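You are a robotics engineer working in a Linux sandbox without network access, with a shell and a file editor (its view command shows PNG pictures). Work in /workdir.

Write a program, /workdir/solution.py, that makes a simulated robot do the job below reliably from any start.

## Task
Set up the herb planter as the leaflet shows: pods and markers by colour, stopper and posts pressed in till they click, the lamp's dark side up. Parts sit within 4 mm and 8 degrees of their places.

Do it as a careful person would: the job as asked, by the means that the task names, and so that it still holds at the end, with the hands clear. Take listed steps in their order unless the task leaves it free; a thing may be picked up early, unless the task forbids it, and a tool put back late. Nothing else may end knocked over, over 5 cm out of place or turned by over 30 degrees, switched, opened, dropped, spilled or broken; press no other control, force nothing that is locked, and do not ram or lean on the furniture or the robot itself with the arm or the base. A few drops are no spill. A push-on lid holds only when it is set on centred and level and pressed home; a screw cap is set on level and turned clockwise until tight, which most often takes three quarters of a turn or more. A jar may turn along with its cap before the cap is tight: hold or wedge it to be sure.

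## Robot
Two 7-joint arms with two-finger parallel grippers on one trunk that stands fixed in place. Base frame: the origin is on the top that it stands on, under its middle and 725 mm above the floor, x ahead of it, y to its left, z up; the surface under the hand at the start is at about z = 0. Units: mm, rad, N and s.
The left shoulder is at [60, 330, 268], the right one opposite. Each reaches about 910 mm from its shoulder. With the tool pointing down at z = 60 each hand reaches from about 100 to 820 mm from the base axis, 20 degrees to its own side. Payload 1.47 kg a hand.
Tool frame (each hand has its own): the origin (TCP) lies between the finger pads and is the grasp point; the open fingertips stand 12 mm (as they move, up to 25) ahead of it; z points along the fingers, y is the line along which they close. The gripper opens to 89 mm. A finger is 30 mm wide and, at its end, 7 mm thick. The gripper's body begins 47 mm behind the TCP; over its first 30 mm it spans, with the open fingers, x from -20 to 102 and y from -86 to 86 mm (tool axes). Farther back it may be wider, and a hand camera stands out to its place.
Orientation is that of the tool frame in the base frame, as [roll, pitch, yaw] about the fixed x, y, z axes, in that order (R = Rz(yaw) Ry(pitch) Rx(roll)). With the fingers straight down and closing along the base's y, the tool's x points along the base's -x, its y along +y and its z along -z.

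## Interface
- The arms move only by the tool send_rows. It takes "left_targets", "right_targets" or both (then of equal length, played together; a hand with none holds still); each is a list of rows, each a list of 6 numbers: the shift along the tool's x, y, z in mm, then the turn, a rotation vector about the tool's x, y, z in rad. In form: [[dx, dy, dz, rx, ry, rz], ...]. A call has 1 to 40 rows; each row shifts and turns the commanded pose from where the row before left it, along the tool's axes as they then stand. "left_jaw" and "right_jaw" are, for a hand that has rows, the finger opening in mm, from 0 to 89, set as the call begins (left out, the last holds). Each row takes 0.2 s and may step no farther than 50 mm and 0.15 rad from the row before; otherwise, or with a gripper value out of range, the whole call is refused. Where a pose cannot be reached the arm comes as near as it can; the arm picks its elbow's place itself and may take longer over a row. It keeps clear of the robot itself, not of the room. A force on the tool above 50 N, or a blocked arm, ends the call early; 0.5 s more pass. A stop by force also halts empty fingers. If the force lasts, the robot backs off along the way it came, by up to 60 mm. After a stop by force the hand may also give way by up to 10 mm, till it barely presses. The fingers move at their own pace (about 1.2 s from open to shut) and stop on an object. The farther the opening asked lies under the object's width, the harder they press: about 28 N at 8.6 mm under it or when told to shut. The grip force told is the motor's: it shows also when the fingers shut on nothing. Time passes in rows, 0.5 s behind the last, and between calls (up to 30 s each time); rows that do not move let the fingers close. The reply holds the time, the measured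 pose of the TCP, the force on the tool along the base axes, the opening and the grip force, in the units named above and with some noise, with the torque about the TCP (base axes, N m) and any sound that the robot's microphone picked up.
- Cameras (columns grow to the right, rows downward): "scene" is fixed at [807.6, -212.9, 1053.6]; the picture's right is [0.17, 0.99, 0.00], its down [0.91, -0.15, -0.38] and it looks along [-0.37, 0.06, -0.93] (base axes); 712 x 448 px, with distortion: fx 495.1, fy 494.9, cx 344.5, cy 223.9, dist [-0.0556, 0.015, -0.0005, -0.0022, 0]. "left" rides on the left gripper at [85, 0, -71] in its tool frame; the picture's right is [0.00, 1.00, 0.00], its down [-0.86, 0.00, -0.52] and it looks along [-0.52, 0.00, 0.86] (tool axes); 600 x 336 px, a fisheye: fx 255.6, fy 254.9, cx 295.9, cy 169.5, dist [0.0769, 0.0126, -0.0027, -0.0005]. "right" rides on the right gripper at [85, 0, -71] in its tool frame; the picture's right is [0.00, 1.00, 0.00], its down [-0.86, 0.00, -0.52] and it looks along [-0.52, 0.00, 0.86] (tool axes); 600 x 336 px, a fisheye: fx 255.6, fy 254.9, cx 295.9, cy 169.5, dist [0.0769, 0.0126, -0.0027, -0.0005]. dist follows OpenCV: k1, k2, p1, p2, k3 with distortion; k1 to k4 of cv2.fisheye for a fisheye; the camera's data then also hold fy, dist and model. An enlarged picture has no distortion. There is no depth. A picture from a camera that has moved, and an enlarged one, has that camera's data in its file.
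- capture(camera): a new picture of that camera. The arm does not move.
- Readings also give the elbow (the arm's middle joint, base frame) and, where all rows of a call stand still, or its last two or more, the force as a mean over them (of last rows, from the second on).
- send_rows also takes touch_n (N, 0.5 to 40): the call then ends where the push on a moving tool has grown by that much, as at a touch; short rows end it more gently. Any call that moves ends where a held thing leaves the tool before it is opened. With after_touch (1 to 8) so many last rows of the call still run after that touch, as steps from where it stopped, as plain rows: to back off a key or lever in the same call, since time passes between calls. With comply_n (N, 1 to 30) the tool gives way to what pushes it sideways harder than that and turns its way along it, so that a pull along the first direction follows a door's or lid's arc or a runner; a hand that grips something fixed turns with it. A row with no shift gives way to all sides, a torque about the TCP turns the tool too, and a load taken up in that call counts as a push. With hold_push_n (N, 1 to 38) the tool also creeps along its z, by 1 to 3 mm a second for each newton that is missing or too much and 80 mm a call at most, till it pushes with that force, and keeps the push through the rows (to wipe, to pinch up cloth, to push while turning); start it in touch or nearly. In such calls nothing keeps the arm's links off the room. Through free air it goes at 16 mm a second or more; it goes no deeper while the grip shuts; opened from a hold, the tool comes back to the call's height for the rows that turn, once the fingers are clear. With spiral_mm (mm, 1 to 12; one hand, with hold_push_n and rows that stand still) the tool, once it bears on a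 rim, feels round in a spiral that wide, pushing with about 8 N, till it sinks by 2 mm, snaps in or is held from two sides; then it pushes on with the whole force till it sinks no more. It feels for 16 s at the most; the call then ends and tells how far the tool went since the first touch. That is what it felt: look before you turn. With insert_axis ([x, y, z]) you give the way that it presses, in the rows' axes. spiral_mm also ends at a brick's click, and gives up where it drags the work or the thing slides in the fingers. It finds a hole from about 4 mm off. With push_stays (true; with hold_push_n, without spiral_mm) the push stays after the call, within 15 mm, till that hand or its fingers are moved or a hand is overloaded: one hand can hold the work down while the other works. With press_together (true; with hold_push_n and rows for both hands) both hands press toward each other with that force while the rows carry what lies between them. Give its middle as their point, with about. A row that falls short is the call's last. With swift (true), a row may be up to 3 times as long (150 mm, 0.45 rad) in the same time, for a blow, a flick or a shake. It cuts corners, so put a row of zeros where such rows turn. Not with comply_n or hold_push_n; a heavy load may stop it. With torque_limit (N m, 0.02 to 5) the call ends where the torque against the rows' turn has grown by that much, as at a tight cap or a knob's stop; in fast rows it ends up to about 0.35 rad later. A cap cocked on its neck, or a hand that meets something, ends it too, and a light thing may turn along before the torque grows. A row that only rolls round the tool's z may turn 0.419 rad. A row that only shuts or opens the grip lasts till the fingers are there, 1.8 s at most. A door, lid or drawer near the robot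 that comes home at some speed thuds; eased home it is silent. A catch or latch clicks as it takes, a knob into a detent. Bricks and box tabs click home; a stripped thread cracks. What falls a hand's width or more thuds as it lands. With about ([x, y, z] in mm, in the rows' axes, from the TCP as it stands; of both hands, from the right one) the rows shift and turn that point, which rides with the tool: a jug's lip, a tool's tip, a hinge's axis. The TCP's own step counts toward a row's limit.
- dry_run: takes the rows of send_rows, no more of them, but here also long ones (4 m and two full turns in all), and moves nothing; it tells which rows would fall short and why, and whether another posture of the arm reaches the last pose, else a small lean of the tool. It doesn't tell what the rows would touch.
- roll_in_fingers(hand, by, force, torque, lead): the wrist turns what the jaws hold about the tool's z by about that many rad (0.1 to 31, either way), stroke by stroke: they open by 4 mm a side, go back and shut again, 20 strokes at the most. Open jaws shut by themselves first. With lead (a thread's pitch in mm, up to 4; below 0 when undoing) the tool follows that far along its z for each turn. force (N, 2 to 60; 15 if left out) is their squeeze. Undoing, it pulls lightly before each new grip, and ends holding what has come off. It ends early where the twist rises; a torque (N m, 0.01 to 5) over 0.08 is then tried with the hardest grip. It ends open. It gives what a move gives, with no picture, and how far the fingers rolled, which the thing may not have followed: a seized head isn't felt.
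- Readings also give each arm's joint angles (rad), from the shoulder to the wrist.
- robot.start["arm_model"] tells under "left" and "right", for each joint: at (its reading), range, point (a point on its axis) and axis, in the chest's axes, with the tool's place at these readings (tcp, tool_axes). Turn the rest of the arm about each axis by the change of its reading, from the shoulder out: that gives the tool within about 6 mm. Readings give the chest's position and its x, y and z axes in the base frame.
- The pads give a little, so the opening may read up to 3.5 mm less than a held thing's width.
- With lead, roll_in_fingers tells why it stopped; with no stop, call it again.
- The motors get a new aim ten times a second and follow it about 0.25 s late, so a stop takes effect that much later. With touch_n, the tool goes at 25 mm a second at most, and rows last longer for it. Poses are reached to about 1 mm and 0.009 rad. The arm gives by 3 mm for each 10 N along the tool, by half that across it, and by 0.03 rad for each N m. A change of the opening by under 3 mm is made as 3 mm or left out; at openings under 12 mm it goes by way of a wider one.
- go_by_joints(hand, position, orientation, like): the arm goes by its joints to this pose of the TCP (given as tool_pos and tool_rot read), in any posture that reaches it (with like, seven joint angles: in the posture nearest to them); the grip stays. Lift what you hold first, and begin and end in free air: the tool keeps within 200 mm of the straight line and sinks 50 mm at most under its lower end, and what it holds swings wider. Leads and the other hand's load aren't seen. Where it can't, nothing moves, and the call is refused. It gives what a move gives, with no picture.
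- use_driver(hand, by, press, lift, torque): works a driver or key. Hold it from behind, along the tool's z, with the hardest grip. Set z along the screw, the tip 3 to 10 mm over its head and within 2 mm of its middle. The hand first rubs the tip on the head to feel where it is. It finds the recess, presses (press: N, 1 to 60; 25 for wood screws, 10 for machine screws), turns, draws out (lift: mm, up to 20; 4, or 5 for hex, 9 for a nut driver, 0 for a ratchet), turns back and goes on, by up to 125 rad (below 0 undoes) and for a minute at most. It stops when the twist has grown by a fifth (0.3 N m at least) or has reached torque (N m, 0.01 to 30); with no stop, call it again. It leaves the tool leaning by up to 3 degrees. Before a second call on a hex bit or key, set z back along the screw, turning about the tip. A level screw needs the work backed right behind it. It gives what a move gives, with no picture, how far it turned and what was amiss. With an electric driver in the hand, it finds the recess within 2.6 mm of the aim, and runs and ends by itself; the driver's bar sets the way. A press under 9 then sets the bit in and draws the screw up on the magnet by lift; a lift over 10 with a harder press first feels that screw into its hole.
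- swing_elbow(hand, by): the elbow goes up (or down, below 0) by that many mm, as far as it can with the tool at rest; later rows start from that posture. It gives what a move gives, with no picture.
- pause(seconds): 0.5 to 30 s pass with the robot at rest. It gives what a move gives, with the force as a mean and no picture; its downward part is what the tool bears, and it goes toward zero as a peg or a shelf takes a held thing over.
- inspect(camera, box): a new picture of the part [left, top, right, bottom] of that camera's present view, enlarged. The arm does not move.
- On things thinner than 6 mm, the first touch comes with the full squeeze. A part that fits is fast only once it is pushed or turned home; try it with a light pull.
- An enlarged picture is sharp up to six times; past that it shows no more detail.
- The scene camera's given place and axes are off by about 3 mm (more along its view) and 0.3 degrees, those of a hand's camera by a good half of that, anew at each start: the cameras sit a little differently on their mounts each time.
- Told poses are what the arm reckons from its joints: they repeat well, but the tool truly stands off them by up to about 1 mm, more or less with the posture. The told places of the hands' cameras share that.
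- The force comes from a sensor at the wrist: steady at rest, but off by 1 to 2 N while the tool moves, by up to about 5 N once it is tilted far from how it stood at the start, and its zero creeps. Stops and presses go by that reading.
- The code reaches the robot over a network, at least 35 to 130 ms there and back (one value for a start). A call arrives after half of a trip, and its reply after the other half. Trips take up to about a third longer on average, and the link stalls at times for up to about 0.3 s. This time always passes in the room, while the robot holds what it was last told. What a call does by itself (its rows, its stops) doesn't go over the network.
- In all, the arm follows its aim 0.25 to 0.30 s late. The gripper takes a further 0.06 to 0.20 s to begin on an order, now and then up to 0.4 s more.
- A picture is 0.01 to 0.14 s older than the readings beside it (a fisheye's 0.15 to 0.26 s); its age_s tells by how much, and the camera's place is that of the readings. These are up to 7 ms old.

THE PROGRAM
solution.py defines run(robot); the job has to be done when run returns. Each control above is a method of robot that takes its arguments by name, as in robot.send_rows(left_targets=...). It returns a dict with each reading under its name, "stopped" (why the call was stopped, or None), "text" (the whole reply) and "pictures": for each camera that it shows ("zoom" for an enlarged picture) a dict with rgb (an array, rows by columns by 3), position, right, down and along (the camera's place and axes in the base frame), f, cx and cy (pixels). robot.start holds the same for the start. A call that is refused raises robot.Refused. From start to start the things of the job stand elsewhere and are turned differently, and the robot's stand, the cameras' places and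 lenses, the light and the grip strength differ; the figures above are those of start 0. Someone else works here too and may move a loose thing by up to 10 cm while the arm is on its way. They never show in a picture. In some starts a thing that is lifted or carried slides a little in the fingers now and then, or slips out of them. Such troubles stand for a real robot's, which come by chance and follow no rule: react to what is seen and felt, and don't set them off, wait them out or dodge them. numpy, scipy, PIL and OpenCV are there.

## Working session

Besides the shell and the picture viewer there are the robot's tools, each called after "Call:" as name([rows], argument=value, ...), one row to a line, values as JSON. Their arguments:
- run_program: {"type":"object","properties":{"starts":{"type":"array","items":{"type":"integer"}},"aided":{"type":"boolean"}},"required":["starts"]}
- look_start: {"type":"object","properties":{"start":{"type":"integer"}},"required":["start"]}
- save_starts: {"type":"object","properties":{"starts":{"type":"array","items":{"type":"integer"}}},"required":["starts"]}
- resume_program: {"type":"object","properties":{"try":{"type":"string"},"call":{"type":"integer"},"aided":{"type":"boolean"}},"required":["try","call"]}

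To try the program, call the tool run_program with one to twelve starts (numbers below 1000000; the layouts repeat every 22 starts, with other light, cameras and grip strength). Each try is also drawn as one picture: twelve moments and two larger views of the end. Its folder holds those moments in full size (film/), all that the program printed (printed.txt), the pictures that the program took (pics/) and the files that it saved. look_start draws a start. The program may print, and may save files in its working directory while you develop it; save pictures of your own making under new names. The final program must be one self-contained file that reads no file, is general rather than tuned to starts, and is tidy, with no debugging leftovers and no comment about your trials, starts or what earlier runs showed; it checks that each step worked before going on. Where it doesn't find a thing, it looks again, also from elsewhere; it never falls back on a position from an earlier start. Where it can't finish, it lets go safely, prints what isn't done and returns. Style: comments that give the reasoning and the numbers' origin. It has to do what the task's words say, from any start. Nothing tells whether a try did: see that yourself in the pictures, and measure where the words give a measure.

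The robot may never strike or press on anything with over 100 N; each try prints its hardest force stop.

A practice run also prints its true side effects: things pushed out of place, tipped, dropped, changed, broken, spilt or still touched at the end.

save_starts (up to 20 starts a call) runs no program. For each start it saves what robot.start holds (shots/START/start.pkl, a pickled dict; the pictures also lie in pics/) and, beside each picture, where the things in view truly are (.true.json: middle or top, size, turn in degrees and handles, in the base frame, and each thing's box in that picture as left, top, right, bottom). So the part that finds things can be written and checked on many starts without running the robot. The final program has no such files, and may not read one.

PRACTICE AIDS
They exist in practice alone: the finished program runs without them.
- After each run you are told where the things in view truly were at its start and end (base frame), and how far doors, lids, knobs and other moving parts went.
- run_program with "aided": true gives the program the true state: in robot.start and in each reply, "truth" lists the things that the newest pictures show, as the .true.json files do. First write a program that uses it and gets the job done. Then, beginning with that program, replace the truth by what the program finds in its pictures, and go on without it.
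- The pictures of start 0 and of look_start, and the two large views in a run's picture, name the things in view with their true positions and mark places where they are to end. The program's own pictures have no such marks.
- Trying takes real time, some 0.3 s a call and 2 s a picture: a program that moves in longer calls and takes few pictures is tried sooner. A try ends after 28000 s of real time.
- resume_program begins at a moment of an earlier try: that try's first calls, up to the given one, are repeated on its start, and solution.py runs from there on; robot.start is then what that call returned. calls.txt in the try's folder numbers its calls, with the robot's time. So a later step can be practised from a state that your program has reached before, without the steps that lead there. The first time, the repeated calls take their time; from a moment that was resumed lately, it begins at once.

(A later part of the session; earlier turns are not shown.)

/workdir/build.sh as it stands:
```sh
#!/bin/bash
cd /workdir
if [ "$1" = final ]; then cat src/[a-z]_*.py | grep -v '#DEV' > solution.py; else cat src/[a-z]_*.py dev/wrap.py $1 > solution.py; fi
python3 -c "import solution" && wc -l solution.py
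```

```bash
cd /workdir && cat src/d_vision.py; cat dev/edge.py; cat tmp/t9.py; cat tmp/lib.py; cat tmp/show.py
```

```text
# ---------------------------------------------------------------------------------------- seeing

# How far a fit may move a pose (standard deviations along and about the three axes).
STANDING = np.array([30, 30, 0.03, 0.0003, 0.0003, 0.3])
LOOSE = np.array([30, 30, 2.0, 0.3, 0.3, 0.3])
FREE = np.array([30, 30, 30, 0.3, 0.3, 0.3])
UNMOVED = np.array([1.5, 1.5, 0.7, 0.002, 0.002, 0.01])


def camera_pose(picture):
    return pose(picture["position"], np.array([picture["right"], picture["down"], picture["along"]], float).T)


class View:
    """An enlarged picture (these have no distortion), with the solids of the robot that hide parts of it."""

    def __init__(self, picture, mount_error, robot_solids):
        self.image = cv2.GaussianBlur(np.asarray(picture["rgb"], np.float32), (0, 0), 0.8)
        self.told = camera_pose(picture)
        self.camera = self.told @ mount_error
        self.focal, self.centre = picture["f"], np.array([picture["cx"], picture["cy"]])
        self.robot_solids = robot_solids

    @property
    def eye(self):
        return self.camera[:3, 3]

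    def pixels(self, points):
        local = (points - self.eye) @ self.camera[:3, :3]
        return local[..., :2] * (self.focal / np.maximum(local[..., 2:], 1)) + self.centre

    def border(self, points):
        """How many pixels inside the picture the points lie."""
        pixels = self.pixels(points)
        return np.minimum(pixels, self.image.shape[1::-1] - pixels).min(-1)

    def at_height(self, pixels, z):
        rays = np.c_[(pixels - self.centre) / self.focal, np.ones(len(pixels))] @ self.camera[:3, :3].T
        return self.eye + rays * (z - self.eye[2]) / np.minimum(rays[:, 2:], -0.01)

    def pixel_size(self, point):
        return max(1.0, (point - self.eye) @ self.camera[:3, 2]) / self.focal

    def colours(self, points):
        """The colours at a table of points."""
        return cv2.remap(self.image, self.pixels(points).astype(np.float32), None, cv2.INTER_LINEAR,
                         borderMode=cv2.BORDER_REPLICATE)

    def colours_when_shifted(self, points, shifts):
        """The same as [point, shift]. Searches spend their time here, hence the single precision."""
        points, shifts = (np.float32(v @ self.camera[:3, :3]).T for v in (points - self.eye, shifts))
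        x, y, z = points[:, :, None] + np.ascontiguousarray(shifts)[:, None]
        scale, (cx, cy) = float(self.focal) / z, self.centre.tolist()
        return cv2.remap(self.image, x * scale + cx, y * scale + cy, cv2.INTER_NEAREST,
                         borderMode=cv2.BORDER_REPLICATE)

    def mask(self, colour):
        hsv = cv2.cvtColor(self.image / 255, cv2.COLOR_RGB2HSV)
        hsv[..., 0] = (hsv[..., 0] + 30) % 360 - 30
        return cv2.inRange(hsv, *np.array(COLOURS[colour], float).T) > 0

    def edges(self, shape, T, others):
        """The edge samples that show: their points, the directions out across them, and their tones."""
        pixel = self.pixel_size(apply(T, shape.middle))
        near = shape.edges if T[2, 3] < PLANTER_TOP else shape.edges_on_planter
        edges = near if pixel < 0.55 else shape.edges_from_afar
        sight = unit(apply(inverse(T), self.eye) - edges[:, 0])
        facing = np.einsum("nij,nj->ni", edges[:, 3:5], sight)
        shown = np.where(edges[:, 4].any(1), (facing[:, 0] > 0) != (facing[:, 1] > 0), facing[:, 0] > 0.2)
        edges, sight = edges[shown], sight[shown]
        across = unit(np.cross(edges[:, 1], sight))
        across *= np.sign((across * edges[:, 2]).sum(1, keepdims=True))
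        points = apply(T, edges[:, 0])
        # Other things are taken a little larger, so that their own edges are not mistaken for these.
        shown = (self.border(points) > 4) & ~(others + self.robot_solids).hide(points, self.eye, -3 * pixel)
        if len(shape.solids.half) > 1:
            shown &= ~shape.solids.moved(T).hide(points, self.eye, shrink=1.1)
        return points[shown], across[shown] @ T[:3, :3].T, edges[shown, 5:].transpose(0, 2, 1)

    def offsets(self, shape, T, others, reach):
        """Looks across each edge sample for its step in tone, up to `reach` mm or 3 pixels away.

        Gives the samples' points and directions, how far out the step lies, how clear it is (0 to 1),
        and how exact such an offset is.
        """
        points, across, tones = self.edges(shape, T, others)
        pixel = self.pixel_size(apply(T, shape.middle))
        noise = max(0.35, 0.7 * pixel)
        if len(points) == 0:
            return points, across, np.zeros(0), np.zeros(0), noise
        step = 0.7 * pixel
        reach = max(reach, 3 * pixel)
        count = int(reach / step) + 3
        out = np.arange(-count, count + 1) * step
        colours = self.colours(points[:, None] + out[:, None] * across[:, None])
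        light = np.clip(colours.max((1, 2), keepdims=True) / 160, 0.33, 1)  # in shadow, all steps are smaller
        profile = colours @ tones / light
        drop = (profile[:, :-4] - profile[:, 4:]).max(2)
        before, here, after, out = drop[:, :-2], drop[:, 1:-1], drop[:, 2:], out[3:-3]
        clear = np.clip(here, 0, 1.5) * ((here >= before) & (here > after))
        best = np.arange(len(points)), (clear * (1 - 0.5 * (out / reach) ** 2)).argmax(1)
        bend = np.minimum(before[best] - 2 * here[best] + after[best], -1e-6)
        offset = out[best[1]] + step * np.clip(0.5 * (before[best] - after[best]) / bend, -0.5, 0.5)
        return points, across, offset, np.clip(1.25 * clear[best] - 0.25, 0, 1), noise

    def agreement(self, shape, T, known):
        """The share of the edges found at pose T; those that only tell of the `known` direction do not count."""
        _, across, offsets, clear, _ = self.offsets(shape, T, Solids(), 2.0)
        weights = np.minimum(1, 3 - 3 * (across @ known) ** 2)
        return weights @ (clear * np.exp(-0.5 * (offsets / 0.9) ** 2)) / (weights.sum() + 0.5)


class Fit(Thing):
    """A shape's pose, moved from a guess until its edges lie on those in the views.

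    `freedom` holds the guess's standard deviations, in the axes and about the origin of `frame`.
    Afterwards `share` is the part of the edges that was found, and `evidence` adds up found less
    missing samples, so that of two poses the one that explains more of the picture wins.
    """

    def __init__(self, shape, guess, views, others, freedom, frame=None, reach=5.0):
        frame = pose(apply(guess, shape.middle)) if frame is None else frame
        axes, change = frame[:3, :3], np.zeros(6)
        super().__init__(shape, guess)
        for reach in np.geomspace(reach, 1.5, 5):
            rows, offsets, clear, noise = [], [], [], []
            for view in views:
                points, across, *found = view.offsets(shape, self.pose, others, reach)
                arms = apply(inverse(frame), points) - change[:3]
                rows.append(np.c_[across @ axes, np.cross(arms, across @ axes), np.ones(len(points))])
                for pile, values in zip((offsets, clear, noise), found):
                    pile.append(np.broadcast_to(values, len(points)))
            rows, offsets, clear, noise = (np.concatenate(pile) for pile in (rows, offsets, clear, noise))
            # Blur and light swell an outline a little; a seventh unknown keeps that from passing for nearness.
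            step = robust_step(rows, offsets, clear / noise ** 2, np.maximum(noise, reach / 4),
                               [*freedom, 0.2], np.r_[change, 0])
            change += step[:6]
            self.pose = frame @ pose(change[:3], turn(change[3:])) @ inverse(frame) @ guess
        found = clear * np.exp(-0.5 * ((offsets - rows @ step) / (1.5 * noise)) ** 2)
        self.samples = len(found)
        self.share, self.evidence = found.sum() / max(len(found), 12), (found - 0.5).sum()
        # A cylinder's outline is much the same either way up, so a fallen pose has to be clearly better.
        self.merit = self.evidence - min(11, 3 + 0.04 * self.samples) * max(0.0, self.tilt - 0.6)


def robust_step(rows, offsets, weights, scale, freedom, change):
    """A least squares step in which offsets far beyond `scale` count little."""
    step, prior = np.zeros(len(change)), 1 / np.asarray(freedom) ** 2
    for widen in (3, 1.5, 1, 1):
        # Neighbouring samples share their errors, so about four of them count as one.
        w = weights / 4 / (1 + ((offsets - rows @ step) / (2 * widen * scale)) ** 2) ** 2
        step = np.linalg.solve((rows.T * w) @ rows + np.diag(prior), rows.T @ (w * offsets) - prior * change)
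    return step


def best_shift(shape, T, shifts, views, others):
    """Tries pose T at each of the shifts, by the step in tone across some of its edge samples."""
    scores = 0
    for view in views:
        points, across, tones = view.edges(shape, T, others)
        if len(points) < 8:
            return -np.inf, T
        some = np.linspace(0, len(points) - 1, min(len(points), 48)).astype(int)
        probe = 0.8 * shape.grain * across[some]
        inside, outside = (view.colours_when_shifted(points[some] + side * probe, shifts) for side in (-1, 1))
        steps = (inside - outside) @ tones[some].astype(np.float32)
        scores += np.tanh(0.7 * np.maximum(steps[..., 0], steps[..., 1])).mean(0)
    return scores.max(), shifted(T, shifts[scores.argmax()])


def best_fit(shape, guesses, views, others, freedom, count=4, frame=None):
    """Fits the best few of the (score, pose) guesses and keeps the one with the most evidence."""
    guesses = sorted(guesses, key=lambda guess: -guess[0])[:count]
    fits = [Fit(shape, T, views, others, freedom, frame, 2 * shape.grain) for _, T in guesses]
    return max(fits, key=lambda fit: fit.merit)


def find_in_fingers(kind, T, pads, view, was_pushed):
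    """The pose of a part that was last at T. It can turn about the pads and slide down, or up if it was pushed."""
    closing = pads[:3, 1]
    down = unit(closing * closing[2] - Z)

    def slid(way, by):
        return shifted(pads @ pose(R=turn(by * Y)) @ inverse(pads) @ T, way * down)

    def worth(change):
        """One picture leaves much open, so a change has to show the more clearly the larger it is."""
        way, by = change
        doubt = 0.1 * (way != 0) + 0.004 * abs(way) + 0.1 * (abs(by) > 0.02) + 0.5 * abs(by)
        return view.agreement(kind, slid(way, by), closing) - doubt

    ways = np.arange(-15 if was_pushed else 0, 21, 1.5)
    turns = np.linspace(-0.3, 0.3, 41 if kind.size[2] > 60 else 21)  # steps that move its end by about 1 mm
    guess = slid(*max(itertools.product(ways, turns), key=worth))
    return Fit(kind, guess, [view], Solids(), [0.3, 0.2, 0.4, 0.003, 0.01, 0.003], pads, 2)


def find_in_seat(kind, home, views, others):
    """The pose of a part that has been put at `home`: there, unless a raised or tipped pose fits clearly better."""
    there = Fit(kind, home, views, others, [1.0, 1.0, 0.7, 0.015, 0.015, 0.03])
    pivot = home @ pose(12 * Z)
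    tipped = [pivot @ pose(-12 * Z, turn(lean)) for lean in radial(around(6), min(0.2, 12 / kind.size.max()))]
    guesses = [(0, T) for T in tipped + [shifted(home, z * Z) for z in (0, 5, 10, 15, 25)]]
    other = best_fit(kind, guesses, views, others, [0.7, 0.7, 3, 0.1, 0.1, 0.2], len(guesses), pivot)
    return other if other.share > there.share + 0.15 else there


def turns_about_z(shape, R=np.eye(3), span=2 * np.pi):
    """R turned about the vertical in steps that move the shape's ends by about two grains."""
    if shape.is_round and abs(R[2, 2]) > 0.99:
        return [R]
    count = int(np.ceil(span * shape.size.max() / 2 / (2.5 * shape.grain)))
    return [turn(a * Z) @ R for a in np.arange(count) * span / count]


def blobs(view, mask, spacing):
    """The pixels of each patch of a mask, thinned out to about `spacing` mm."""
    # Highlights, lettering and a pod's seed hole leave gaps of up to 14 mm in a patch.
    gap = int(7 / view.pixel_size(view.at_height(view.centre[None], 40)[0])) * 2 + 1
    mask = cv2.erode(cv2.dilate(mask.astype(np.uint8), np.ones((gap + 4, gap + 4))), np.ones((gap, gap)))
    count, labels, stats, middles = cv2.connectedComponentsWithStats(mask)
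    for label in range(1, count):
        left, top, width, height, area = stats[label]
        step = spacing / view.pixel_size(view.at_height(middles[[label]], 40)[0])
        grid = np.mgrid[left:left + width - 1:step, top:top + height - 1:step].reshape(2, -1).T
        grid = grid[labels[grid[:, 1].round().astype(int), grid[:, 0].round().astype(int)] == label]
        if len(grid) >= 6 and area > 50:
            yield grid


def find_planter(view):
    seeds = [view.at_height(pixels, BOARD_TOP + PLANTER_TOP) for pixels in blobs(view, view.mask("pale"), 6)]
    seeds = [places[(places[:, 0] > 0) & (norm(places, axis=1) < 1000)] for places in seeds]
    seeds = [(places, places.mean(0)) for places in seeds if len(places) > 150]  # a fifth of its top at least
    guesses = [best_shift(PLANTER, pose(middle - R @ PLANTER.spot, R), places - middle, [view], Solids())
               for places, middle in seeds for R in turns_about_z(PLANTER)]
    return best_fit(PLANTER, guesses, [view], Solids(), STANDING, 8) if guesses else None


def find_around(shape, centre, reach, turns, view, others):
    """Looks for a large thing at all places within `reach` of a point."""
    steps = np.arange(-reach, reach + 1, shape.grain)
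    shifts = np.array(list(itertools.product(steps, steps, [0.0])))
    guesses = [best_shift(shape, pose(centre, R), shifts, [view], others) for R in turns]
    return best_fit(shape, guesses, [view], others, STANDING)


def either_end_first(fit, views, others):
    """A cylinder's outline does not tell its ends apart, so its marks are also tried the other way round."""
    flipped = fit.pose @ pose(2 * fit.shape.middle, turn(np.pi * X))
    return max(fit, Fit(fit.shape, flipped, views, others, LOOSE), key=lambda fit: fit.merit)


def find_perched(kind, middle, views, others):
    """The pose of a squat part within 30 mm of a point. It may rest on anything, so this takes two views."""
    shifts = np.array(list(itertools.product(np.arange(-30, 31, 4.0), repeat=3)))
    turns = [R for tilt in np.linspace(0, np.pi, 9) for R in turns_about_z(kind, turn(tilt * X))]
    guesses = [best_shift(kind, pose(middle - R @ kind.middle, R), shifts, views, others) for R in turns]
    return either_end_first(best_fit(kind, guesses, views, others, FREE, 10), views, others)


def calibrate(views, planter, others, camera_freedom, planter_freedom):
    """How a camera sits on its mount, and the planter's pose, from views of the planter."""
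    change, start = np.zeros(12), planter
    for reach in (12, 8, 5, 3, 2, 1.5, 1.5):
        mount_error = pose(change[:3], turn(change[3:6]))
        planter = pose(start[:3, 3] + change[6:9], turn(change[9:]) @ start[:3, :3])
        rows, offsets, weights = [], [], []
        for view in views:
            view.camera = view.told @ mount_error
< truncated lines 271-385 >
...self.unexplained(kind, view, pixels, self.solids())
                if len(pixels) < 6:
                    continue
                places = view.at_height(pixels, BOARD_TOP + kind.spot[2]) - (kind.spot - kind.middle)
                central = view.border(places) >= np.max([other.border(places) for other in views], 0)
                cells = (places - places.min(0))[:, :2] // max(90, kind.size[0]) @ [1, 100]
                for cell in np.unique(cells[central]):
                    yield view, pixels[cells == cell]

    def plausible(self, part):
        """Enough of a found part has to show, its holder has to be on the board, and it has to have room."""
        core = apply(part.pose, 0.8 * part.kind.points + 0.2 * part.kind.middle)
        return (part.samples >= 24 + 12 * min(part.tilt, 1) and self.on_table(part.middle[None], -5)[0]
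                and (part.shape is part.kind or self.board.margin(part.middle) > 0)
                and all(other.solids.clearance(core) > -1 for other in (self.planter, self.leaflet, *self.parts)))

    def search(self, views, disproved=()):
        """Adds the missing parts that the views show: first those that surely stand, then the others."""
        for read, enough in ((self.standing, SURE), (self.anyhow, LIKELY)):
            for kind in filter(self.missing, KIT):
                found = [(read(kind, [view], pixels, self.solids()), view, pixels)
                         for view, pixels in self.patches(kind, views)]
                while found and self.missing(kind):
                    found.sort(key=lambda entry: entry[0].merit + 0.2 * entry[0].samples)  # half hidden ones last
                    part, view, pixels = found.pop()
                    seen_before = any(old.kind is kind and norm(old.middle - part.middle) < 10 for old in disproved)
                    if part.share > enough and not seen_before and self.plausible(part):
                        self.parts.append(part)
                        rest = self.unexplained(kind, view, pixels, self.solids())
                        if len(rest) >= 6:
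                            found.append((read(kind, [view], rest, self.solids()), view, rest))

    def update(self, whole, tiles, held):
        """Follows the planter if it has moved, drops the parts that are gone and seeks the missing ones."""
        planter, others = self.planter, self.solids(self.planter)
        if Fit(PLANTER, planter.pose, tiles, others, UNMOVED).share < SURE:
            found = find_around(PLANTER, planter.pose[:3, 3], 130, turns_about_z(PLANTER), whole, Solids())
            if found.merit > Fit(PLANTER, planter.pose, [whole], Solids(), UNMOVED).merit + 5:
                self.move_planter(found.pose)
        for part in [part for part in self.parts if not part.seat and part not in held]:
            found = Fit(part.shape, part.pose, tiles, self.solids(part), UNMOVED)
            if found.samples >= 24 and found.share < LIKELY:
                self.parts.remove(part)
        self.search(tiles, disproved=self.vanished)


def find_world(view):
    """The planter, the board under it, the leaflet behind that, and the table's outline; None if unsure."""
    planter = find_planter(view)
    if planter is None or planter.share < LIKELY:
        return None
    board = find_around(BOARD, planter.middle * [1, 1, 0], 200, turns_about_z(BOARD, span=np.pi), view, planter.solids)
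    if board.pose[:3, 1] @ board.middle > 0:
        board.pose = board.pose @ spin(np.pi)  # its y now points to the robot's side
    turns = [board.pose[:3, :3] @ turn(a * Z) @ turn(LEAFLET_SLOPE * X) for a in np.arange(-0.6, 0.61, 0.05)]
    leaflet = find_around(LEAFLET, apply(board.pose, [0, 220, 0]), 250, turns, view, planter.solids)
    wood = cv2.morphologyEx(view.mask("wood").astype(np.uint8), cv2.MORPH_OPEN, np.ones((5, 5), np.uint8))
    contour = max(cv2.findContours(wood, cv2.RETR_EXTERNAL, cv2.CHAIN_APPROX_SIMPLE)[0], key=cv2.contourArea)
    hull = cv2.convexHull(view.at_height(contour[:, 0], 0)[:, :2].astype(np.float32))[:, 0]
    return World(planter, board, leaflet, np.c_[hull, np.zeros(len(hull))])


def read_leaflet(leaflet, view):
    """The herbs' colours, counted from the stopper, in the panel "from above" at the sheet's lower right."""
    panel = np.stack(np.meshgrid(np.arange(10, 200.0), np.arange(16, 81.0), [0.0]), -1)[:, :, 0]
    picture = view.colours(apply(leaflet.pose, panel))
    picture /= np.percentile(picture, 80, (0, 1))  # the paper is taken as white
    hue, saturation, brightness = cv2.split(cv2.cvtColor(picture, cv2.COLOR_RGB2HSV))
    along = {}
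    for colour in ("blue", *HERBS):
        low, high = COLOURS[colour][0]
        shown = ((hue - low) % 360 < high - low) & (saturation > 0.15) & (brightness > 0.5)
        if shown.sum() < 60:  # each disc covers about 300 square mm
            return None
        along[colour] = np.median(panel[shown, 0])
    return sorted(HERBS, key=lambda herb: abs(along[herb] - along["blue"]))


# practice only: lays markers on their edge, forgets them, and lets the job recover
def _run(robot):
    job = Job(robot); job.insist(job.survey); W, P = job.world, job.planner
    job.steps = [s for s in job.steps if s.kind in MARKERS.values()]
    rng = np.random.default_rng(int(np.sum(robot.start['pictures']['scene']['rgb'], dtype=np.int64)))
    for s in job.steps:
        part = next(p for p in W.parts if p.kind is s.kind)
        for _ in range(12):
            rests = P.rests(part, turn(rng.uniform(0, 6.28) * Z) @ ON_EDGE)[:3]
            m = P.transfer(part, rests, 4)
            if m.arm: break
        if m.arm:
            try:
                arm, rest = job.fetch(m.detail.seat); job.insert(arm, *job.carry(arm, rest))
                log('DROP on edge', part.middle, part.pose[2, :3]); W.forget(part); job.look_again()
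            except Trouble as t: log('TROUBLE in set-up', t); job.look_again()
        if not job.insist(job.fill, s): log('GAVE UP', s.kind.name); print('GAVE UP', s.kind.name); break
    job.insist(job.withdraw)
# replays hand measures and checks
from lib import *
log=lambda *a,**k:None
vs_truth=lambda t:''
S={}
for d in sorted(sum((glob.glob(f'runs/{a}') for a in sys.argv[1:]),[])):
    for l in looks(d):
        if l.tag not in('measure','check'): continue
        W=l.world(); f=l.fits[0]; part=min([p for p in W.parts if p.kind is f.kind],key=lambda p:norm(p.middle-f.middle))
        t=min([t for t in l.truth if shape_of(t['name']) is f.kind],key=lambda t:norm(f.middle-t['centre']),default=None)
        if t is None or norm(f.middle-t['centre'])>100: t=dict(centre=f.middle,tilt=round(np.degrees(f.tilt)))
        V=l.views(); J=Job.__new__(Job); J.world=W
        if l.tag=='measure':
            steps=np.arange(-30,31,f.kind.grain)
            g=W.anyhow(f.kind,V,V[0].pixels(apply(part.pose,f.kind.spot)+np.array(list(itertools.product(steps,steps,[0])))),W.solids(part))
        else: g=J.find_in(part,part,V)
        e=norm(g.middle-t['centre']); S.setdefault((l.tag,f.kind.name.split()[-1]),[]).append((g.share,e,norm(f.middle-t['centre'])))
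        if e>2.5 or abs(np.degrees(g.tilt)-t['tilt'])>5 or g.share<.55 or angle(g.pose[:3,2],f.pose[:3,2])>.2:
            print(d[5:],l.n,l.tag,f.kind.name,len(V),f"s{g.share:.2f} e{e:.1f} (old {norm(f.middle-t['centre']):.1f}) tilt {np.degrees(g.tilt):.0f}/{t['tilt']} vs old axis {angle(g.pose[:3,2],f.pose[:3,2]):.2f}",flush=True)
for k,v in sorted(S.items()): v=np.array(v); print(k,len(v),'share',np.percentile(v[:,0],[0,10,50]),'err',np.percentile(v[:,1],[50,90]),'old',np.percentile(v[:,2],[50,90]))
import sys,glob,pickle,time
sys.path.insert(0,'/workdir/tmp')
from mm import *
for _f in sorted(glob.glob('/workdir/src/[a-z]_*.py')): exec(compile(open(_f).read(),_f,'exec'),globals())
np.set_printoptions(precision=2,suppress=True,linewidth=160)
def shape_of(n):
    w=n.split()
    if 'pod' in w: return PODS[w[0]]
    if 'marker' in w: return MARKERS[w[0]]
    return dict(planter=PLANTER,basket=BASKET,dome=DOME,lamp=LAMP,stopper=STOPPER,post=POST)[w[-1]]
def true_pose(t): return pose(list(t['centre'][:2])+[t['foot_top_z'][0] if 'foot_top_z' in t else 12],turn(np.radians(t.get('yaw',0))*Z))
def draw(view,items,others=Solids(),crop=None,scale=1):
    im=np.ascontiguousarray(view.image.clip(0,255).astype(np.uint8))
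    im=cv2.resize(im,None,fx=scale,fy=scale,interpolation=cv2.INTER_CUBIC)
    for sh,T in items:
        p,a,o,c,n=view.offsets(sh,T,others,1.5)
        for uv,oo,cc in zip(view.pixels(p),o,c):
            g=cc*np.exp(-.5*(oo/1.5/n)**2)
            cv2.circle(im,tuple((((uv+.5)*scale-.5)*16).astype(int)),20,(0,255,255) if g>.5 else (255,0,255),-1,cv2.LINE_AA,4)
    if crop is not None:
        u,v=(view.pixels(crop[0])*scale).astype(int); r=int(crop[1]/view.pixel_size(crop[0])*scale)
        im=cv2.getRectSubPix(im,(2*r,2*r),(float(u),float(v)))
    return im
sys.path.insert(0,'/workdir/dev'); import cam0
class FView(View):
    def __init__(s,p,*a): View.__init__(s,p,*a); s.p=dict(p)
    def pixels(s,P):
        s.p.update(position=s.eye,right=s.camera[:3,0],down=s.camera[:3,1],along=s.camera[:3,2]); return cam0.project(s.p,P)
def tune(make,params,cases,freedom,iters=4,reach=2.0):
    """cases: list of [views,pose,others]; joint fit of shape params"""
    names=list(params); p=np.array([params[n] for n in names],float)
    for it in range(iters):
        sh=make(**dict(zip(names,p))); dP=[]
        for i in range(len(p)):
            for e in (1e-4,-1e-4):
                q=p.copy(); q[i]+=e; s2=make(**dict(zip(names,q)))
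                if s2.edges.shape==sh.edges.shape: break
            dP.append((s2.edges[:,0]-sh.edges[:,0])/e)
        dP=np.array(dP); H=np.eye(len(p))*.3; g=np.zeros(len(p)); sh_=[]
        for c in cases:
            f=Fit(sh,c[1],c[0],c[2],freedom,reach=3); c[1]=T=f.pose; sh_.append(f.share); A=[];b=[];w=[]
            for v in c[0]:
                P,a,o,cl,n=v.offsets(sh,T,c[2],reach)
                if not len(P): continue
                idx=norm(apply(inverse(T),P)[:,None]-sh.edges[None,:,0],axis=2).argmin(1)
                A.append(np.c_[np.einsum('pnj,nj->np',dP[:,idx],a@T[:3,:3]),a,np.cross(P-apply(T,sh.middle),a)]);b.append(o);w.append(cl/n**2/(1+(o/1.2)**2)**2/4)
            if not A: continue
            A,b,w=map(np.concatenate,(A,b,w)); M=(A.T*w)@A; r=A.T@(w*b); m=len(p)
            K=M[:m,m:]@np.linalg.inv(M[m:,m:]+np.diag(1/np.array(freedom)**2)); H+=M[:m,:m]-K@M[m:,:m]; g+=r[:m]-K@r[m:]
        p+=np.linalg.solve(H,g)
    print(sh.name,len(cases),'share',np.round(np.percentile(sh_,[0,50,100]),2),' '.join(f'{n}={v:.2f}±{s:.2f}' for n,v,s in zip(names,p,np.sqrt(np.diag(np.linalg.inv(H))))))
    return sh
import json
def loadpic(f):
    j=json.load(open(f[:-4]+'.json')); j['rgb']=cv2.imread(f)[:,:,::-1]; return j
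def undist(p):
    K=np.array([[p['f'],0,p['cx']],[0,p['fy'],p['cy']],[0,0,1]]); K2=K.copy(); K2[1,1]=p['f']
    q=dict(p); q['rgb']=cv2.undistort(np.ascontiguousarray(p['rgb']),K,np.array(p['dist']),None,K2); return q
def report(W,truth):
    out=[]; left=list(W.parts)
    for t in truth:
        if t['name']=='herb planter': continue
        c=[p for p in left if p.kind is shape_of(t['name'])]
        p=min(c,key=lambda p:norm(p.middle-t['centre']),default=None)
        if p is None or norm(p.middle-t['centre'])>25: out.append(f"MISSED {t['name']} {t['centre']} tilt {t['tilt']}"); continue
        left.remove(p); e=norm(p.middle-t['centre'])
        if e>4 or abs(np.degrees(p.tilt)-t['tilt'])>5 or p.share<.65: out.append(f"{p.kind.name} e{e:.0f} tilt {np.degrees(p.tilt):.0f}/{t['tilt']} s{p.share:.2f}/{p.samples}")
    return '; '.join(out+[f"extra {p.kind.name} {apply(inverse(W.board.pose),p.middle).round()} t{p.tilt:.1f} s{p.share:.2f}/{p.samples}" for p in left])
def wire(im,view,solids,col=(0,0,255),scale=1):
    for T,h,r in zip(solids.poses,solids.half,solids.is_round):
        base=radial(around(24),1) if r else np.array([[1,1,0],[1,-1,0],[-1,-1,0],[-1,1,0]])
        lo,hi=[(view.pixels(apply(T,(base+z*Z)*h))*scale*16).clip(-1e6,1e6).astype(np.int32) for z in(-1,1)]
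        cv2.polylines(im,[lo,hi]+([] if r else list(np.stack([lo,hi],1))),True,col,1,cv2.LINE_AA,4)
    return im
def why(P,a,T,op):
    pts=gripper(round(max(op,a.opening)))[1]
    if a.load: pts=np.vstack([pts,apply(a.load_pose,a.load.kind.points)])
    S=P.obstacles(a)+P.ground(); S2=S.only(norm(S.poses[:,:2,3]-a.shoulder[:2],axis=1)>1)
    for nm,sh in (('up',a.shaft(a.aim,a.joints)),('down',a.shaft(T,a.posture(T)))):
        print('     ',nm,' '.join(f'{s.tool[2,3]:.0f}:{S.clearance(apply(s.tool,pts)):.0f}/{S2.clearance(a.links(s.joints),99)-48:.0f}/{s.joints[1]:.1f}' for s in sh))
def looks(d):
    """yields the logged looks of a run folder, with Views rebuilt"""
    import os
    calls=[l.split() for l in open(d+'/calls.log')]
    ns=[int(c[0]) for c in calls if c[2]=='inspect']; fs=sorted(glob.glob(d+'/pics/*zoom.png'),key=lambda f:int(os.path.basename(f).split('_')[0]))
    pic=dict(zip(ns,fs)); f=open(d+'/looks.pkl','rb'); out=[]
    while True:
        try: out.append(Look(pickle.load(f),pic))
        except EOFError: return out
SH={s.name:s for s in [PLANTER,BOARD,LEAFLET,*KIT]}
def undump(t): return Thing(SH[t[0]].with_holder if t[1] else SH[t[0]],t[2])
class Look:
    def __init__(s,L,pic): s.L,s.pic,s.tag,s.n=L,pic,L['tag'],L['views'][0][0]; s.fits=[undump(t) for t in L['fits']]; s.truth=L['truth']
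    def views(s):
        out=[]
        for n,cam,rs in s.L['views']:
            v=View(loadpic(s.pic[n]),np.eye(4),Solids(**rs)); v.camera=cam; out.append(v)
        return out
    def world(s):
        t=[undump(x) for x in s.L['things']]; W=World(*t[:3],s.L['table']); W.parts=t[3:]; W.empty_holders=[Seat(next(k for k in KIT if k.name==a),W.board,b,c) for a,b,c in s.L['holders']] if isinstance(s.L['holders'],list) else []; return W
class R_: pass
def planner_at(d,n):
    l=[l for l in looks(d) if l.n<=n][-1]; W=l.world(); r=R_(); r.start=pickle.load(open(f'shots/{int(d.split("start")[1])%22}/start.pkl','rb'))
    arms=[Arm(r,s) for s in('left','right')]
    for a,(s,T,lp,j,op) in zip(arms,l.L['arms']):
        a.tool,a.joints,a.opening=T,j,op; a.aim=a.rest if apart(T,a.rest)<3 else T
    P=Planner(W,arms); P.unseen=Solids(); return l,W,arms,P
# usage: show.py run_dir:n[:radius] ...   draws logged looks (first view n) around the fit
exec(open('/workdir/tmp/lib.py').read())
ims=[];cache={}
for a in sys.argv[3:]:
    d,n,*r=a.split(':'); d='runs/'+d.replace('_','_start'); L=cache.setdefault(d,looks(d)); n=int(n)
    l=max([l for l in L if max(v[0] for v in l.L['views'])<=n],key=lambda l:max(v[0] for v in l.L['views']))
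    for v in l.views()[:2]:
        f=l.fits[:1]; rad=float(r[0]) if r else 50
        ims.append(draw(v,[(t.shape,t.pose) for t in f] if len(r)<2 else [],crop=(f[0].middle,rad) if f and rad else None))
mont(ims,int(sys.argv[1]),int(sys.argv[2]),'tmp/o.png')
```

```bash
cd /workdir && ls runs | tail -20; ls runs/032_start7 runs/032_start7/pics 2>/dev/null | head -20; ./build.sh dev/edge.py; grep -n "load" runs/032_start7/log.txt | cut -c1-260 | head -20
```

```text
029_start212
029_start215
029_start216
029_start217
030_start220
030_start221
030_start222
030_start223
030_start224
030_start225
030_start226
030_start227
030_start228
030_start229
030_start230
031_start227
032_start0
032_start10
032_start3
032_start7
runs/032_start7:
calls.log
calls.txt
film.png
log.txt
looks.pkl
printed.txt
solution.py
2125 solution.py
11:72 96s load s0.69/54 change 12.32 was T[-0.4 -0. -0.3] tilt 78/78 dyaw -177.8 now T[ 1.6 0.1 -5.5] tilt 68/78 dyaw -178.0
13:75 99s load s0.76/53 change 0.23 was T[ 0.2 0.7 -5.4] tilt 78/87 dyaw -171.6 now T[ 0.3 0.8 -5.5] tilt 78/87 dyaw -171.6
27:125 154s load s0.68/45 change 12.06 was T[-0.4 0.2 0.7] tilt 0/0 dyaw -179.6 now T[-0.3 -5.1 1.5] tilt 10/0 dyaw -179.6
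28:128 156s load s0.73/46 change 0.19 was T[-0. -4.8 -0. ] tilt 0/10 dyaw -179.5 now T[-0.1 -4.8 0. ] tilt 0/10 dyaw -179.5
43:159 201s load s0.73/47 change 0.42 was T[-0.1 -4.9 -0.4] tilt 0/10 dyaw -180.0 now T[-0.2 -5.2 -0.4] tilt 0/10 dyaw -180.0
```

```bash
cd /workdir && sed -n 1,198p src/c_models.py | grep -n -i -A22 "def marker"; grep -n -A52 "^def grips" src/f_planner.py; cat dev/wrap.py | head -80
```

```text
112:def marker(colour):
113-    plate = box((-16, 16), (-3, 3), (60, 80))
114-    edges = [outline(box((-15.7, 15.7), (-2.3, 2.3), (60.3, 79.7)), TONES[colour], 3),  # its edges are rounded
115-             lathe([(0, 0), (2, 0), (2.9, 1), (2.9, 58)], TONES[colour])]
116-    return in_brass_ring(Shape(colour + " marker", plate + cylinder(3, 0, 60), edges, colour, (0, 0, 70), 2.0), 8.7)
117-
118-
119-# All sizes are measured in enlarged pictures. The planter's x runs along it, its y to its back.
120-BOARD_TOP, PLANTER_TOP, RING_TOP = 12.0, 60.0, 20.0
121-WELLS = [(-70, -12), (0, -12), (70, -12)]
122-MARKER_HOLES = [(-35, 30), (35, 30), (105, 30)]
123-POST_HOLES = [(-134, 22), (134, 22)]
124-FILLER = (-128, -22)
125-HOLES = [(at, r) for places, r in ((WELLS, 22.7), (MARKER_HOLES, 3.5), (POST_HOLES, 8.3), ([FILLER], 11.2))
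126-         for at in places]
127-HERBS = ("green", "purple", "red")
128-
129-PLANTER = Shape("planter", box((-150, 150), (-45, 45), (0, PLANTER_TOP)),
130-                [outline(box((-150, 150), (-45, 45), (30, PLANTER_TOP)), TONES["pale"] / 1.5, 10),
131-                 *[ring(r, PLANTER_TOP, TONES["dark"] * 1.5, at=at) for at, r in HOLES]],
132-                "pale", (0, 28, PLANTER_TOP), 6.0)
133-BOARD_BOX = box((-340, 340), (-150, 150), (0, BOARD_TOP))
134-BOARD = Shape("board", BOARD_BOX, [outline(BOARD_BOX, TONES["board"], 15)], grain=10.0)
71:def grips(part):
72-    """Yields the ways to hold a part, each with its cost and the angle between the hand's axis and the part's."""
73-    kind, lying = part.kind, abs(part.pose[2, 2]) < 0.5
74-    flat = kind in MARKERS.values() and abs(part.pose[2, 1]) > 0.7
75-    holds = FLAT_MARKER_HOLDS if flat else [(GRIPS[kind][0], x, z) for x, z in GRIPS[kind][1]]
76-    leans = sorted(np.arange(-11, 13) * np.pi / 12, key=lambda lean: abs(abs(lean) - part.tilt / 2))
77-    floor = (kind.points @ part.pose[2, :3]).min() + 1.2
78-    for (rank, (width, x, z)), lean in itertools.product(enumerate(holds), leans):
79-        tool = backed(pose([x, 0, z], DOWN @ turn(lean * Y)), fingertip(width) - PAST)
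80-        if part.tilt > 1:  # the hold moves up till the fingertips' corners clear what the part rests on
81-            up = turn(-np.sign(lean) * part.tilt * Y) @ Z
82-            corners = apply(tool, [[side, 0, fingertip(width)] for side in (-16, 16)])
83-            tool = shifted(tool, max(0.0, floor - (corners @ up).min()) * up)
84-        yield Grip(spin(flat * np.pi / 2) @ tool, width), 0.4 * min(rank, 1) + 0.05 * rank, abs(lean)
85-    if lying and kind.size[2] <= 80:  # by its ends it cannot be stood up, but it can be taken out of a gap
86-        width = round(kind.size[2])
87-        tool = backed(pose(kind.middle, turn(np.pi / 2 * X)), fingertip(width) - min(5, kind.size[1] / 2 - 1.2))
88-        for a in around(2):
89-            yield Grip(tool @ spin(a), width), 0.6, np.pi / 2
90-
91-
92-def cheapest(choices, extra_cost, bound=np.inf):
93-    """The best choice under `bound`. `extra_cost` is slow, so it is asked only where it can matter."""
94-    best = NO_CHOICE
95-    for choice in sorted(choices, key=lambda choice: choice.cost):
96-        if choice.cost >= min(bound, best.cost - 0.03):
97-            break
98-        cost = choice.cost + extra_cost(choice)
99-        if cost < min(bound, best.cost):
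100-            best = choice._replace(cost=cost)
101-    return best
102-
103-
104-class Planner:
105-    """Chooses grasps, viewpoints and paths that are in reach and clear of everything known."""
106-
107-    def __init__(self, world, arms):
108-        self.world, self.arms = world, arms
109-        self.failed = []  # choices that did not work out
110-        self.used_rests = []  # poses in which parts were put down; a second time would help no more than the first
111-        self.unseen = box((-1500, 1500), (-1500, 1500), (0, 150))  # till all parts are found: a post's height
112-
113-    @contextmanager
114-    def trying(self, choice):
115-        """A choice that ends in trouble is remembered, so that another one is tried next time."""
116-        self.failed.append(choice)
117-        yield
118-        self.failed.pop()
119-
120-    def ground(self):
121-        return TABLE + self.world.board.solids
122-
123-    def obstacles(self, arm, *without):


# ---- development wrapper
import pickle, time, traceback, os
np.set_printoptions(precision=2, suppress=True, linewidth=200)
class Spy:
    def __init__(s, robot):
        s.r, s.start, s.n, s.t = robot, robot.start, 0, 0.0; s.Refused = robot.Refused
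        s.truth = list(robot.start.get('truth') or []); s.f = open('calls.log', 'w'); s.fresh = []
    def __getattr__(s, name):
        def call(**kw):
            r = getattr(s.r, name)(**kw); s.n += 1; s.t = r.get('time_s', s.t)
            for p in (r.get('pictures') or {}).values(): p['n'] = s.n
            k = {a: (len(b) if 'targets' in a else np.round(b, 2).tolist() if isinstance(b, list) else b) for a, b in kw.items()}
            if name == 'go_by_joints' and np.abs(np.subtract(r[kw['hand'] + '_joint angles'], kw['like'])).max() > .2: log('POSTURE', np.array(kw['like']), np.array(r[kw['hand'] + '_joint angles']))
            odd = [l for l in r['text'].split('\n') if l and not l.startswith(('left_', 'right_', 'chest', 'time_s', 'left joints', 'right joints', 'truth', 'stops so far'))]
            print(s.n, s.t, name, k, '|'.join(odd)[:600] if name != 'inspect' else '', file=s.f, flush=True)
            odd = [l for l in odd if 'by as much as was asked' not in l]
            if name in ('send_rows', 'pause', 'go_by_joints') and odd and VERBOSE(odd): log('   >>', '|'.join(odd)[:400])
            if r.get('truth'): s.update(r['truth'])
            return r
        return call
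    def update(s, new):
        s.fresh = new; old = list(s.truth); rest = []
        for t in new:
            c = [o for o in old if o['name'] == t['name'] and norm(np.subtract(o['centre'], t['centre'])) < 2.5]
            if c: old.remove(c[0])
            else: rest.append(t)
        for t in rest:
            c = sorted([o for o in old if o['name'] == t['name']], key=lambda o: norm(np.subtract(o['centre'], t['centre'])))
            if c:
                s.truth.remove(c[0])
                if CUR[0] is None or shape_of(t['name']).name != CUR[0]: log('   TRUTH MOVED', t['name'], c[0]['centre'], '->', t['centre'], t['tilt'])
            s.truth.append(t)
CUR = [None]
def VERBOSE(odd): return True
def shape_of(n):
    w = n.split()
    if 'pod' in w: return PODS[w[0]]
    if 'marker' in w: return MARKERS[w[0]]
    return dict(planter=PLANTER, basket=BASKET, dome=DOME, lamp=LAMP, stopper=STOPPER, post=POST)[w[-1]]
def vs_truth(th):
    c = [t for t in SPY.fresh if shape_of(t['name']) is th.kind]
    if not c: return 'T?'
    t = min(c, key=lambda t: norm(th.middle - t['centre']))
    y = '' if th.kind.is_round else f" dyaw {np.degrees(wrap(heading(th.pose[:, 0]) - np.radians(t['yaw']))):.1f}"
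    return f"T{(th.middle - t['centre']).round(1)} tilt {np.degrees(th.tilt):.0f}/{t['tilt']}{y}"
def report(job):
    out = []; left = list(job.world.parts)
    for t in SPY.truth:
        if t['name'] == 'herb planter': continue
        p = min([p for p in left if p.kind is shape_of(t['name'])], key=lambda p: norm(p.middle - t['centre']), default=None)
        if p is None or norm(p.middle - t['centre']) > 25: out.append(f"MISSED {t['name']} {t['centre']}"); continue
        left.remove(p); e = norm(p.middle - t['centre'])
        if e > 4 or abs(np.degrees(p.tilt) - t['tilt']) > 5: out.append(f"{p.kind.name} e{e:.0f} tilt {np.degrees(p.tilt):.0f}/{t['tilt']}")
    return '; '.join(out + [f"{p.kind.name} {p.middle.round()} t{p.tilt:.1f}" for p in left if SPY.truth or p.tilt > .02] + [f'missing {k.name}' for k in KIT if job.world.missing(k)])
def dump(t): return (t.shape.name, t.shape is not t.kind, t.pose)
def log(*a, views=None):
    if a[0] == '=====': CUR[0] = a[1]
    f = lambda x: f's{x.share:.2f}/{x.samples}' if isinstance(x, Fit) else f'{x:.2f}' if isinstance(x, float) else str(x)
    print(f'{SPY.n} {SPY.t:.0f}s', ' '.join(' '.join(map(f, a)).split()), file=LOG, flush=True)
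    if views:
        W = JOB[0].world
        pickle.dump(dict(tag=a[0], views=[(v.n, v.camera, vars(v.robot_solids)) for v in views], fits=[dump(x) for x in a if isinstance(x, Thing)],
            things=[dump(t) for t in [W.planter, W.board, W.leaflet] + W.parts], table=W.table_outline, holders=[(h.kind.name, h.local, h.depth) for h in W.empty_holders], truth=SPY.fresh,
            arms=[(x.side, x.tool, x.load_pose if x.load else None, x.joints, x.opening) for x in JOB[0].arms]), LOOKS); LOOKS.flush()
_vi = View.__init__
def _v(self, picture, *a): _vi(self, picture, *a); self.n = picture.get('n', 0)
View.__init__ = _v
_ji = Job.__init__; JOB = [None]
def _j(self, *a): JOB[0] = self; _ji(self, *a)
Job.__init__ = _j
_run = run
def run(robot):
    global SPY, LOG, LOOKS
    SPY = Spy(robot); LOG = open('log.txt', 'w'); LOOKS = open('looks.pkl', 'wb'); t0 = time.time(); c0 = time.process_time()
    try: _run(SPY)
    except Exception: log('CRASH', traceback.format_exc())
    log('END real', time.time() - t0, 'cpu', time.process_time() - c0)
```

Call:
run_program(starts=[7,10,3,0], aided=true)

```text
start 7: the program ran to its end; ended at 936 s after 735 calls; force stops 0; side effects: none; picture: runs/033_start7/film.png
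truly, at the start (base frame, mm): herb planter middle [533.0, -32.0, 42.0], turned 90.0 degrees; seed basket middle [572.0, -349.0, 34.0], turned -68.0 degrees; green seed pod middle [452.0, -262.0, 36.0], turned 46.0 degrees; seedling dome middle [650.0, -18.0, 31.0], turned -129.0 degrees; green herb marker middle [396.0, 267.0, 52.0], turned 90.0 degrees; seed basket middle [427.0, -435.0, 22.0], turned 111.0 degrees; purple seed pod middle [461.0, 168.0, 36.0], turned 90.0 degrees; seedling dome middle [539.0, 166.0, 31.0], turned -17.0 degrees; purple herb marker middle [520.0, 268.0, 52.0], turned 90.0 degrees; seed basket middle [389.0, -268.0, 34.0], turned 90.0 degrees; red seed pod middle [583.0, -218.0, 36.0], turned -62.0 degrees; seedling dome middle [662.0, 68.0, 28.0], turned -162.0 degrees; red herb marker middle [458.0, 267.0, 52.0], turned 90.0 degrees; grow lamp middle [413.0, -33.0, 59.0], turned 90.0 degrees; filler stopper middle [426.0, 217.0, 22.0], turned 90.0 degrees; lamp post middle [384.0, -213.0, 79.0], turned 90.0 degrees
truly, at the end (base frame, mm): herb planter middle [533.0, -32.0, 42.0], turned 90.0 degrees; seed basket middle [572.0, -349.0, 34.0], turned -68.0 degrees; green seed pod middle [452.0, -261.0, 36.0], turned 46.0 degrees; seedling dome middle [651.0, -18.0, 31.0], turned -129.0 degrees; green herb marker middle [504.0, -67.0, 112.0], turned -80.0 degrees; seed basket middle [427.0, -435.0, 22.0], turned 111.0 degrees; purple seed pod middle [462.0, 168.0, 36.0], turned 90.0 degrees; seedling dome middle [540.0, 166.0, 31.0], turned -17.0 degrees; purple herb marker middle [504.0, 3.0, 80.0], turned -90.0 degrees; seed basket middle [389.0, -268.0, 34.0], turned 90.0 degrees; red seed pod middle [583.0, -218.0, 36.0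], turned -62.0 degrees; seedling dome middle [663.0, 68.0, 28.0], turned -163.0 degrees; red herb marker middle [503.0, 72.0, 80.0], turned 89.0 degrees; grow lamp middle [413.0, -33.0, 59.0], turned 90.0 degrees; filler stopper middle [426.0, 217.0, 22.0], turned 90.0 degrees; lamp post middle [384.0, -213.0, 79.0], turned 90.0 degrees
Setback: the green marker does not go in.
Setback: the green marker does not go in.
Setback: the green marker is no longer where it was.
Setback: the green marker cannot be taken from where it was found.
Setback: the purple marker does not go in.
Setback: the purple marker does not go in.
Setback: the left hand was stopped on its way.
Setback: 98.0 is not a number from 0 to 89.
Setback: the red marker does not go in.
Setback: the red marker does not go in.
Setback: the left hand was stopped on its way.

start 10: the program ran to its end; ended at 516 s after 403 calls; force stops 0; side effects: none; picture: runs/033_start10/film.png
truly, at the start (base frame, mm): herb planter middle [535.0, 12.0, 42.0], turned 89.0 degrees; seed basket middle [488.0, -322.0, 34.0], turned 129.0 degrees; green seed pod middle [460.0, -221.0, 36.0], turned 89.0 degrees; seedling dome middle [658.0, 304.0, 31.0], turned 55.0 degrees; green herb marker middle [409.0, 316.0, 52.0], turned 89.0 degrees; seed basket middle [335.0, -373.0, 22.0], turned 166.0 degrees; purple seed pod middle [484.0, 201.0, 36.0], turned 87.0 degrees; seedling dome middle [649.0, 78.0, 31.0], turned -75.0 degrees; purple herb marker middle [533.0, 313.0, 52.0], turned 89.0 degrees; seed basket middle [626.0, -124.0, 34.0], turned -102.0 degrees; red seed pod middle [563.0, -197.0, 36.0], turned 26.0 degrees; seedling dome middle [611.0, 218.0, 31.0], turned -90.0 degrees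; red herb marker middle [471.0, 314.0, 52.0], turned 89.0 degrees; grow lamp middle [416.0, 15.0, 59.0], turned 89.0 degrees; filler stopper middle [437.0, 265.0, 22.0], turned 89.0 degrees; lamp post middle [381.0, -164.0, 79.0], turned 89.0 degrees
truly, at the end (base frame, mm): herb planter middle [536.0, 12.0, 42.0], turned 89.0 degrees; seed basket middle [488.0, -321.0, 34.0], turned 129.0 degrees; green seed pod middle [460.0, -221.0, 36.0], turned 89.0 degrees; seedling dome middle [658.0, 304.0, 31.0], turned 55.0 degrees; green herb marker middle [505.0, -21.0, 80.0], turned 88.0 degrees; seed basket middle [335.0, -373.0, 22.0], turned 166.0 degrees; purple seed pod middle [484.0, 201.0, 36.0], turned 87.0 degrees; seedling dome middle [649.0, 78.0, 31.0], turned -75.0 degrees; purple herb marker middle [506.0, 48.0, 80.0], turned 88.0 degrees; seed basket middle [626.0, -124.0, 34.0], turned -102.0 degrees; red seed pod middle [563.0, -197.0, 36.0], turned 26.0 degrees; seedling dome middle [611.0, 218.0, 31.0], turned -90.0 degrees; red herb marker middle [508.0, 118.0, 80.0], turned 88.0 degrees; grow lamp middle [416.0, 15.0, 59.0], turned 89.0 degrees; filler stopper middle [437.0, 265.0, 22.0], turned 89.0 degrees; lamp post middle [381.0, -164.0, 79.0], turned 89.0 degrees
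Setback: the purple marker does not go in.
Setback: the purple marker does not go in.

start 3: the program ran to its end; ended at 417 s after 357 calls; force stops 0; side effects: none; picture: runs/033_start3/film.png
truly, at the start (base frame, mm): herb planter middle [501.0, -34.0, 42.0], turned 92.0 degrees; seed basket middle [405.0, -424.0, 22.0], turned 168.0 degrees; green seed pod middle [459.0, -266.0, 36.0], turned 89.0 degrees; seedling dome middle [343.0, -70.0, 28.0], turned -13.0 degrees; green herb marker middle [406.0, 270.0, 52.0], turned 89.0 degrees; seed basket middle [484.0, -428.0, 22.0], turned -20.0 degrees; purple seed pod middle [446.0, 166.0, 36.0], turned 61.0 degrees; seedling dome middle [541.0, 189.0, 31.0], turned -23.0 degrees; purple herb marker middle [530.0, 268.0, 52.0], turned 89.0 degrees; seed basket middle [349.0, -284.0, 34.0], turned 68.0 degrees; red seed pod middle [619.0, -201.0, 36.0], turned 42.0 degrees; seedling dome middle [629.0, 25.0, 31.0], turned 153.0 degrees; red herb marker middle [468.0, 269.0, 52.0], turned 89.0 degrees; grow lamp middle [414.0, -30.0, 59.0], turned 89.0 degrees; filler stopper middle [434.0, 220.0, 22.0], turned 89.0 degrees; lamp post middle [380.0, -209.0, 79.0], turned 89.0 degrees
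truly, at the end (base frame, mm): herb planter middle [502.0, -34.0, 42.0], turned 92.0 degrees; seed basket middle [405.0, -424.0, 22.0], turned 168.0 degrees; green seed pod middle [459.0, -266.0, 36.0], turned 89.0 degrees; seedling dome middle [343.0, -70.0, 28.0], turned -13.0 degrees; green herb marker middle [403.0, 271.0, 40.0], turned -106.0 degrees; seed basket middle [484.0, -428.0, 22.0], turned -20.0 degrees; purple seed pod middle [446.0, 166.0, 36.0], turned 61.0 degrees; seedling dome middle [541.0, 189.0, 31.0], turned -23.0 degrees; purple herb marker middle [530.0, 268.0, 52.0], turned 89.0 degrees; seed basket middle [349.0, -284.0, 34.0], turned 68.0 degrees; red seed pod middle [619.0, -201.0, 36.0], turned 42.0 degrees; seedling dome middle [629.0, 25.0, 31.0], turned 153.0 degrees; red herb marker middle [468.0, 269.0, 52.0], turned 89.0 degrees; grow lamp middle [414.0, -30.0, 59.0], turned 89.0 degrees; filler stopper middle [434.0, 220.0, 22.0], turned 89.0 degrees; lamp post middle [380.0, -209.0, 79.0], turned 89.0 degrees
Setback: the green marker does not go in.
Setback: the green marker does not go in.
Setback: the green marker is no longer where it was.
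Setback: the green marker cannot be taken from where it was found.
Setback: the green marker cannot be taken from where it was found.
Setback: the green marker cannot be taken from where it was found.
Setback: the green marker cannot be taken from where it was found.
Setback: the green marker cannot be taken from where it was found.
Setback: the green marker cannot be taken from where it was found.
GAVE UP green marker

start 0: the program ran to its end; ended at 333 s after 265 calls; force stops 0; side effects: none; picture: runs/033_start0/film.png
truly, at the start (base frame, mm): herb planter middle [481.0, -156.0, 42.0], turned 135.0 degrees; seed basket middle [692.0, -337.0, 34.0], turned 168.0 degrees; green seed pod middle [622.0, -363.0, 36.0], turned 163.0 degrees; seedling dome middle [474.0, 12.0, 31.0], turned 73.0 degrees; green herb marker middle [174.0, -38.0, 52.0], turned 135.0 degrees; seed basket middle [666.0, -527.0, 21.0], turned 48.0 degrees; purple seed pod middle [286.0, -36.0, 36.0], turned 103.0 degrees; seedling dome middle [306.0, 127.0, 31.0], turned 134.0 degrees; purple herb marker middle [262.0, 49.0, 52.0], turned 135.0 degrees; seed basket middle [544.0, -424.0, 34.0], turned 135.0 degrees; red seed pod middle [658.0, -216.0, 36.0], turned 73.0 degrees; seedling dome middle [374.0, 80.0, 31.0], turned -28.0 degrees; red herb marker middle [218.0, 6.0, 52.0], turned 135.0 degrees; grow lamp middle [396.0, -240.0, 59.0], turned 135.0 degrees; filler stopper middle [230.0, -53.0, 22.0], turned 135.0 degrees; lamp post middle [502.0, -389.0, 79.0], turned 135.0 degrees
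truly, at the end (base frame, mm): herb planter middle [481.0, -156.0, 42.0], turned 135.0 degrees; seed basket middle [692.0, -337.0, 34.0], turned 168.0 degrees; green seed pod middle [622.0, -363.0, 36.0], turned 163.0 degrees; seedling dome middle [474.0, 12.0, 31.0], turned 73.0 degrees; green herb marker middle [484.0, -203.0, 80.0], turned -45.0 degrees; seed basket middle [666.0, -527.0, 21.0], turned 48.0 degrees; purple seed pod middle [286.0, -36.0, 36.0], turned 103.0 degrees; seedling dome middle [306.0, 127.0, 31.0], turned 134.0 degrees; purple herb marker middle [435.0, -153.0, 80.0], turned 135.0 degrees; seed basket middle [544.0, -424.0, 34.0], turned 135.0 degrees; red seed pod middle [658.0, -216.0, 36.0], turned 73.0 degrees; seedling dome middle [374.0, 80.0, 31.0], turned -28.0 degrees; red herb marker middle [385.0, -102.0, 80.0], turned -45.0 degrees; grow lamp middle [396.0, -240.0, 59.0], turned 135.0 degrees; filler stopper middle [230.0, -53.0, 22.0], turned 135.0 degrees; lamp post middle [502.0, -389.0, 79.0], turned 135.0 degrees
Setback: no free path for the right hand.
```

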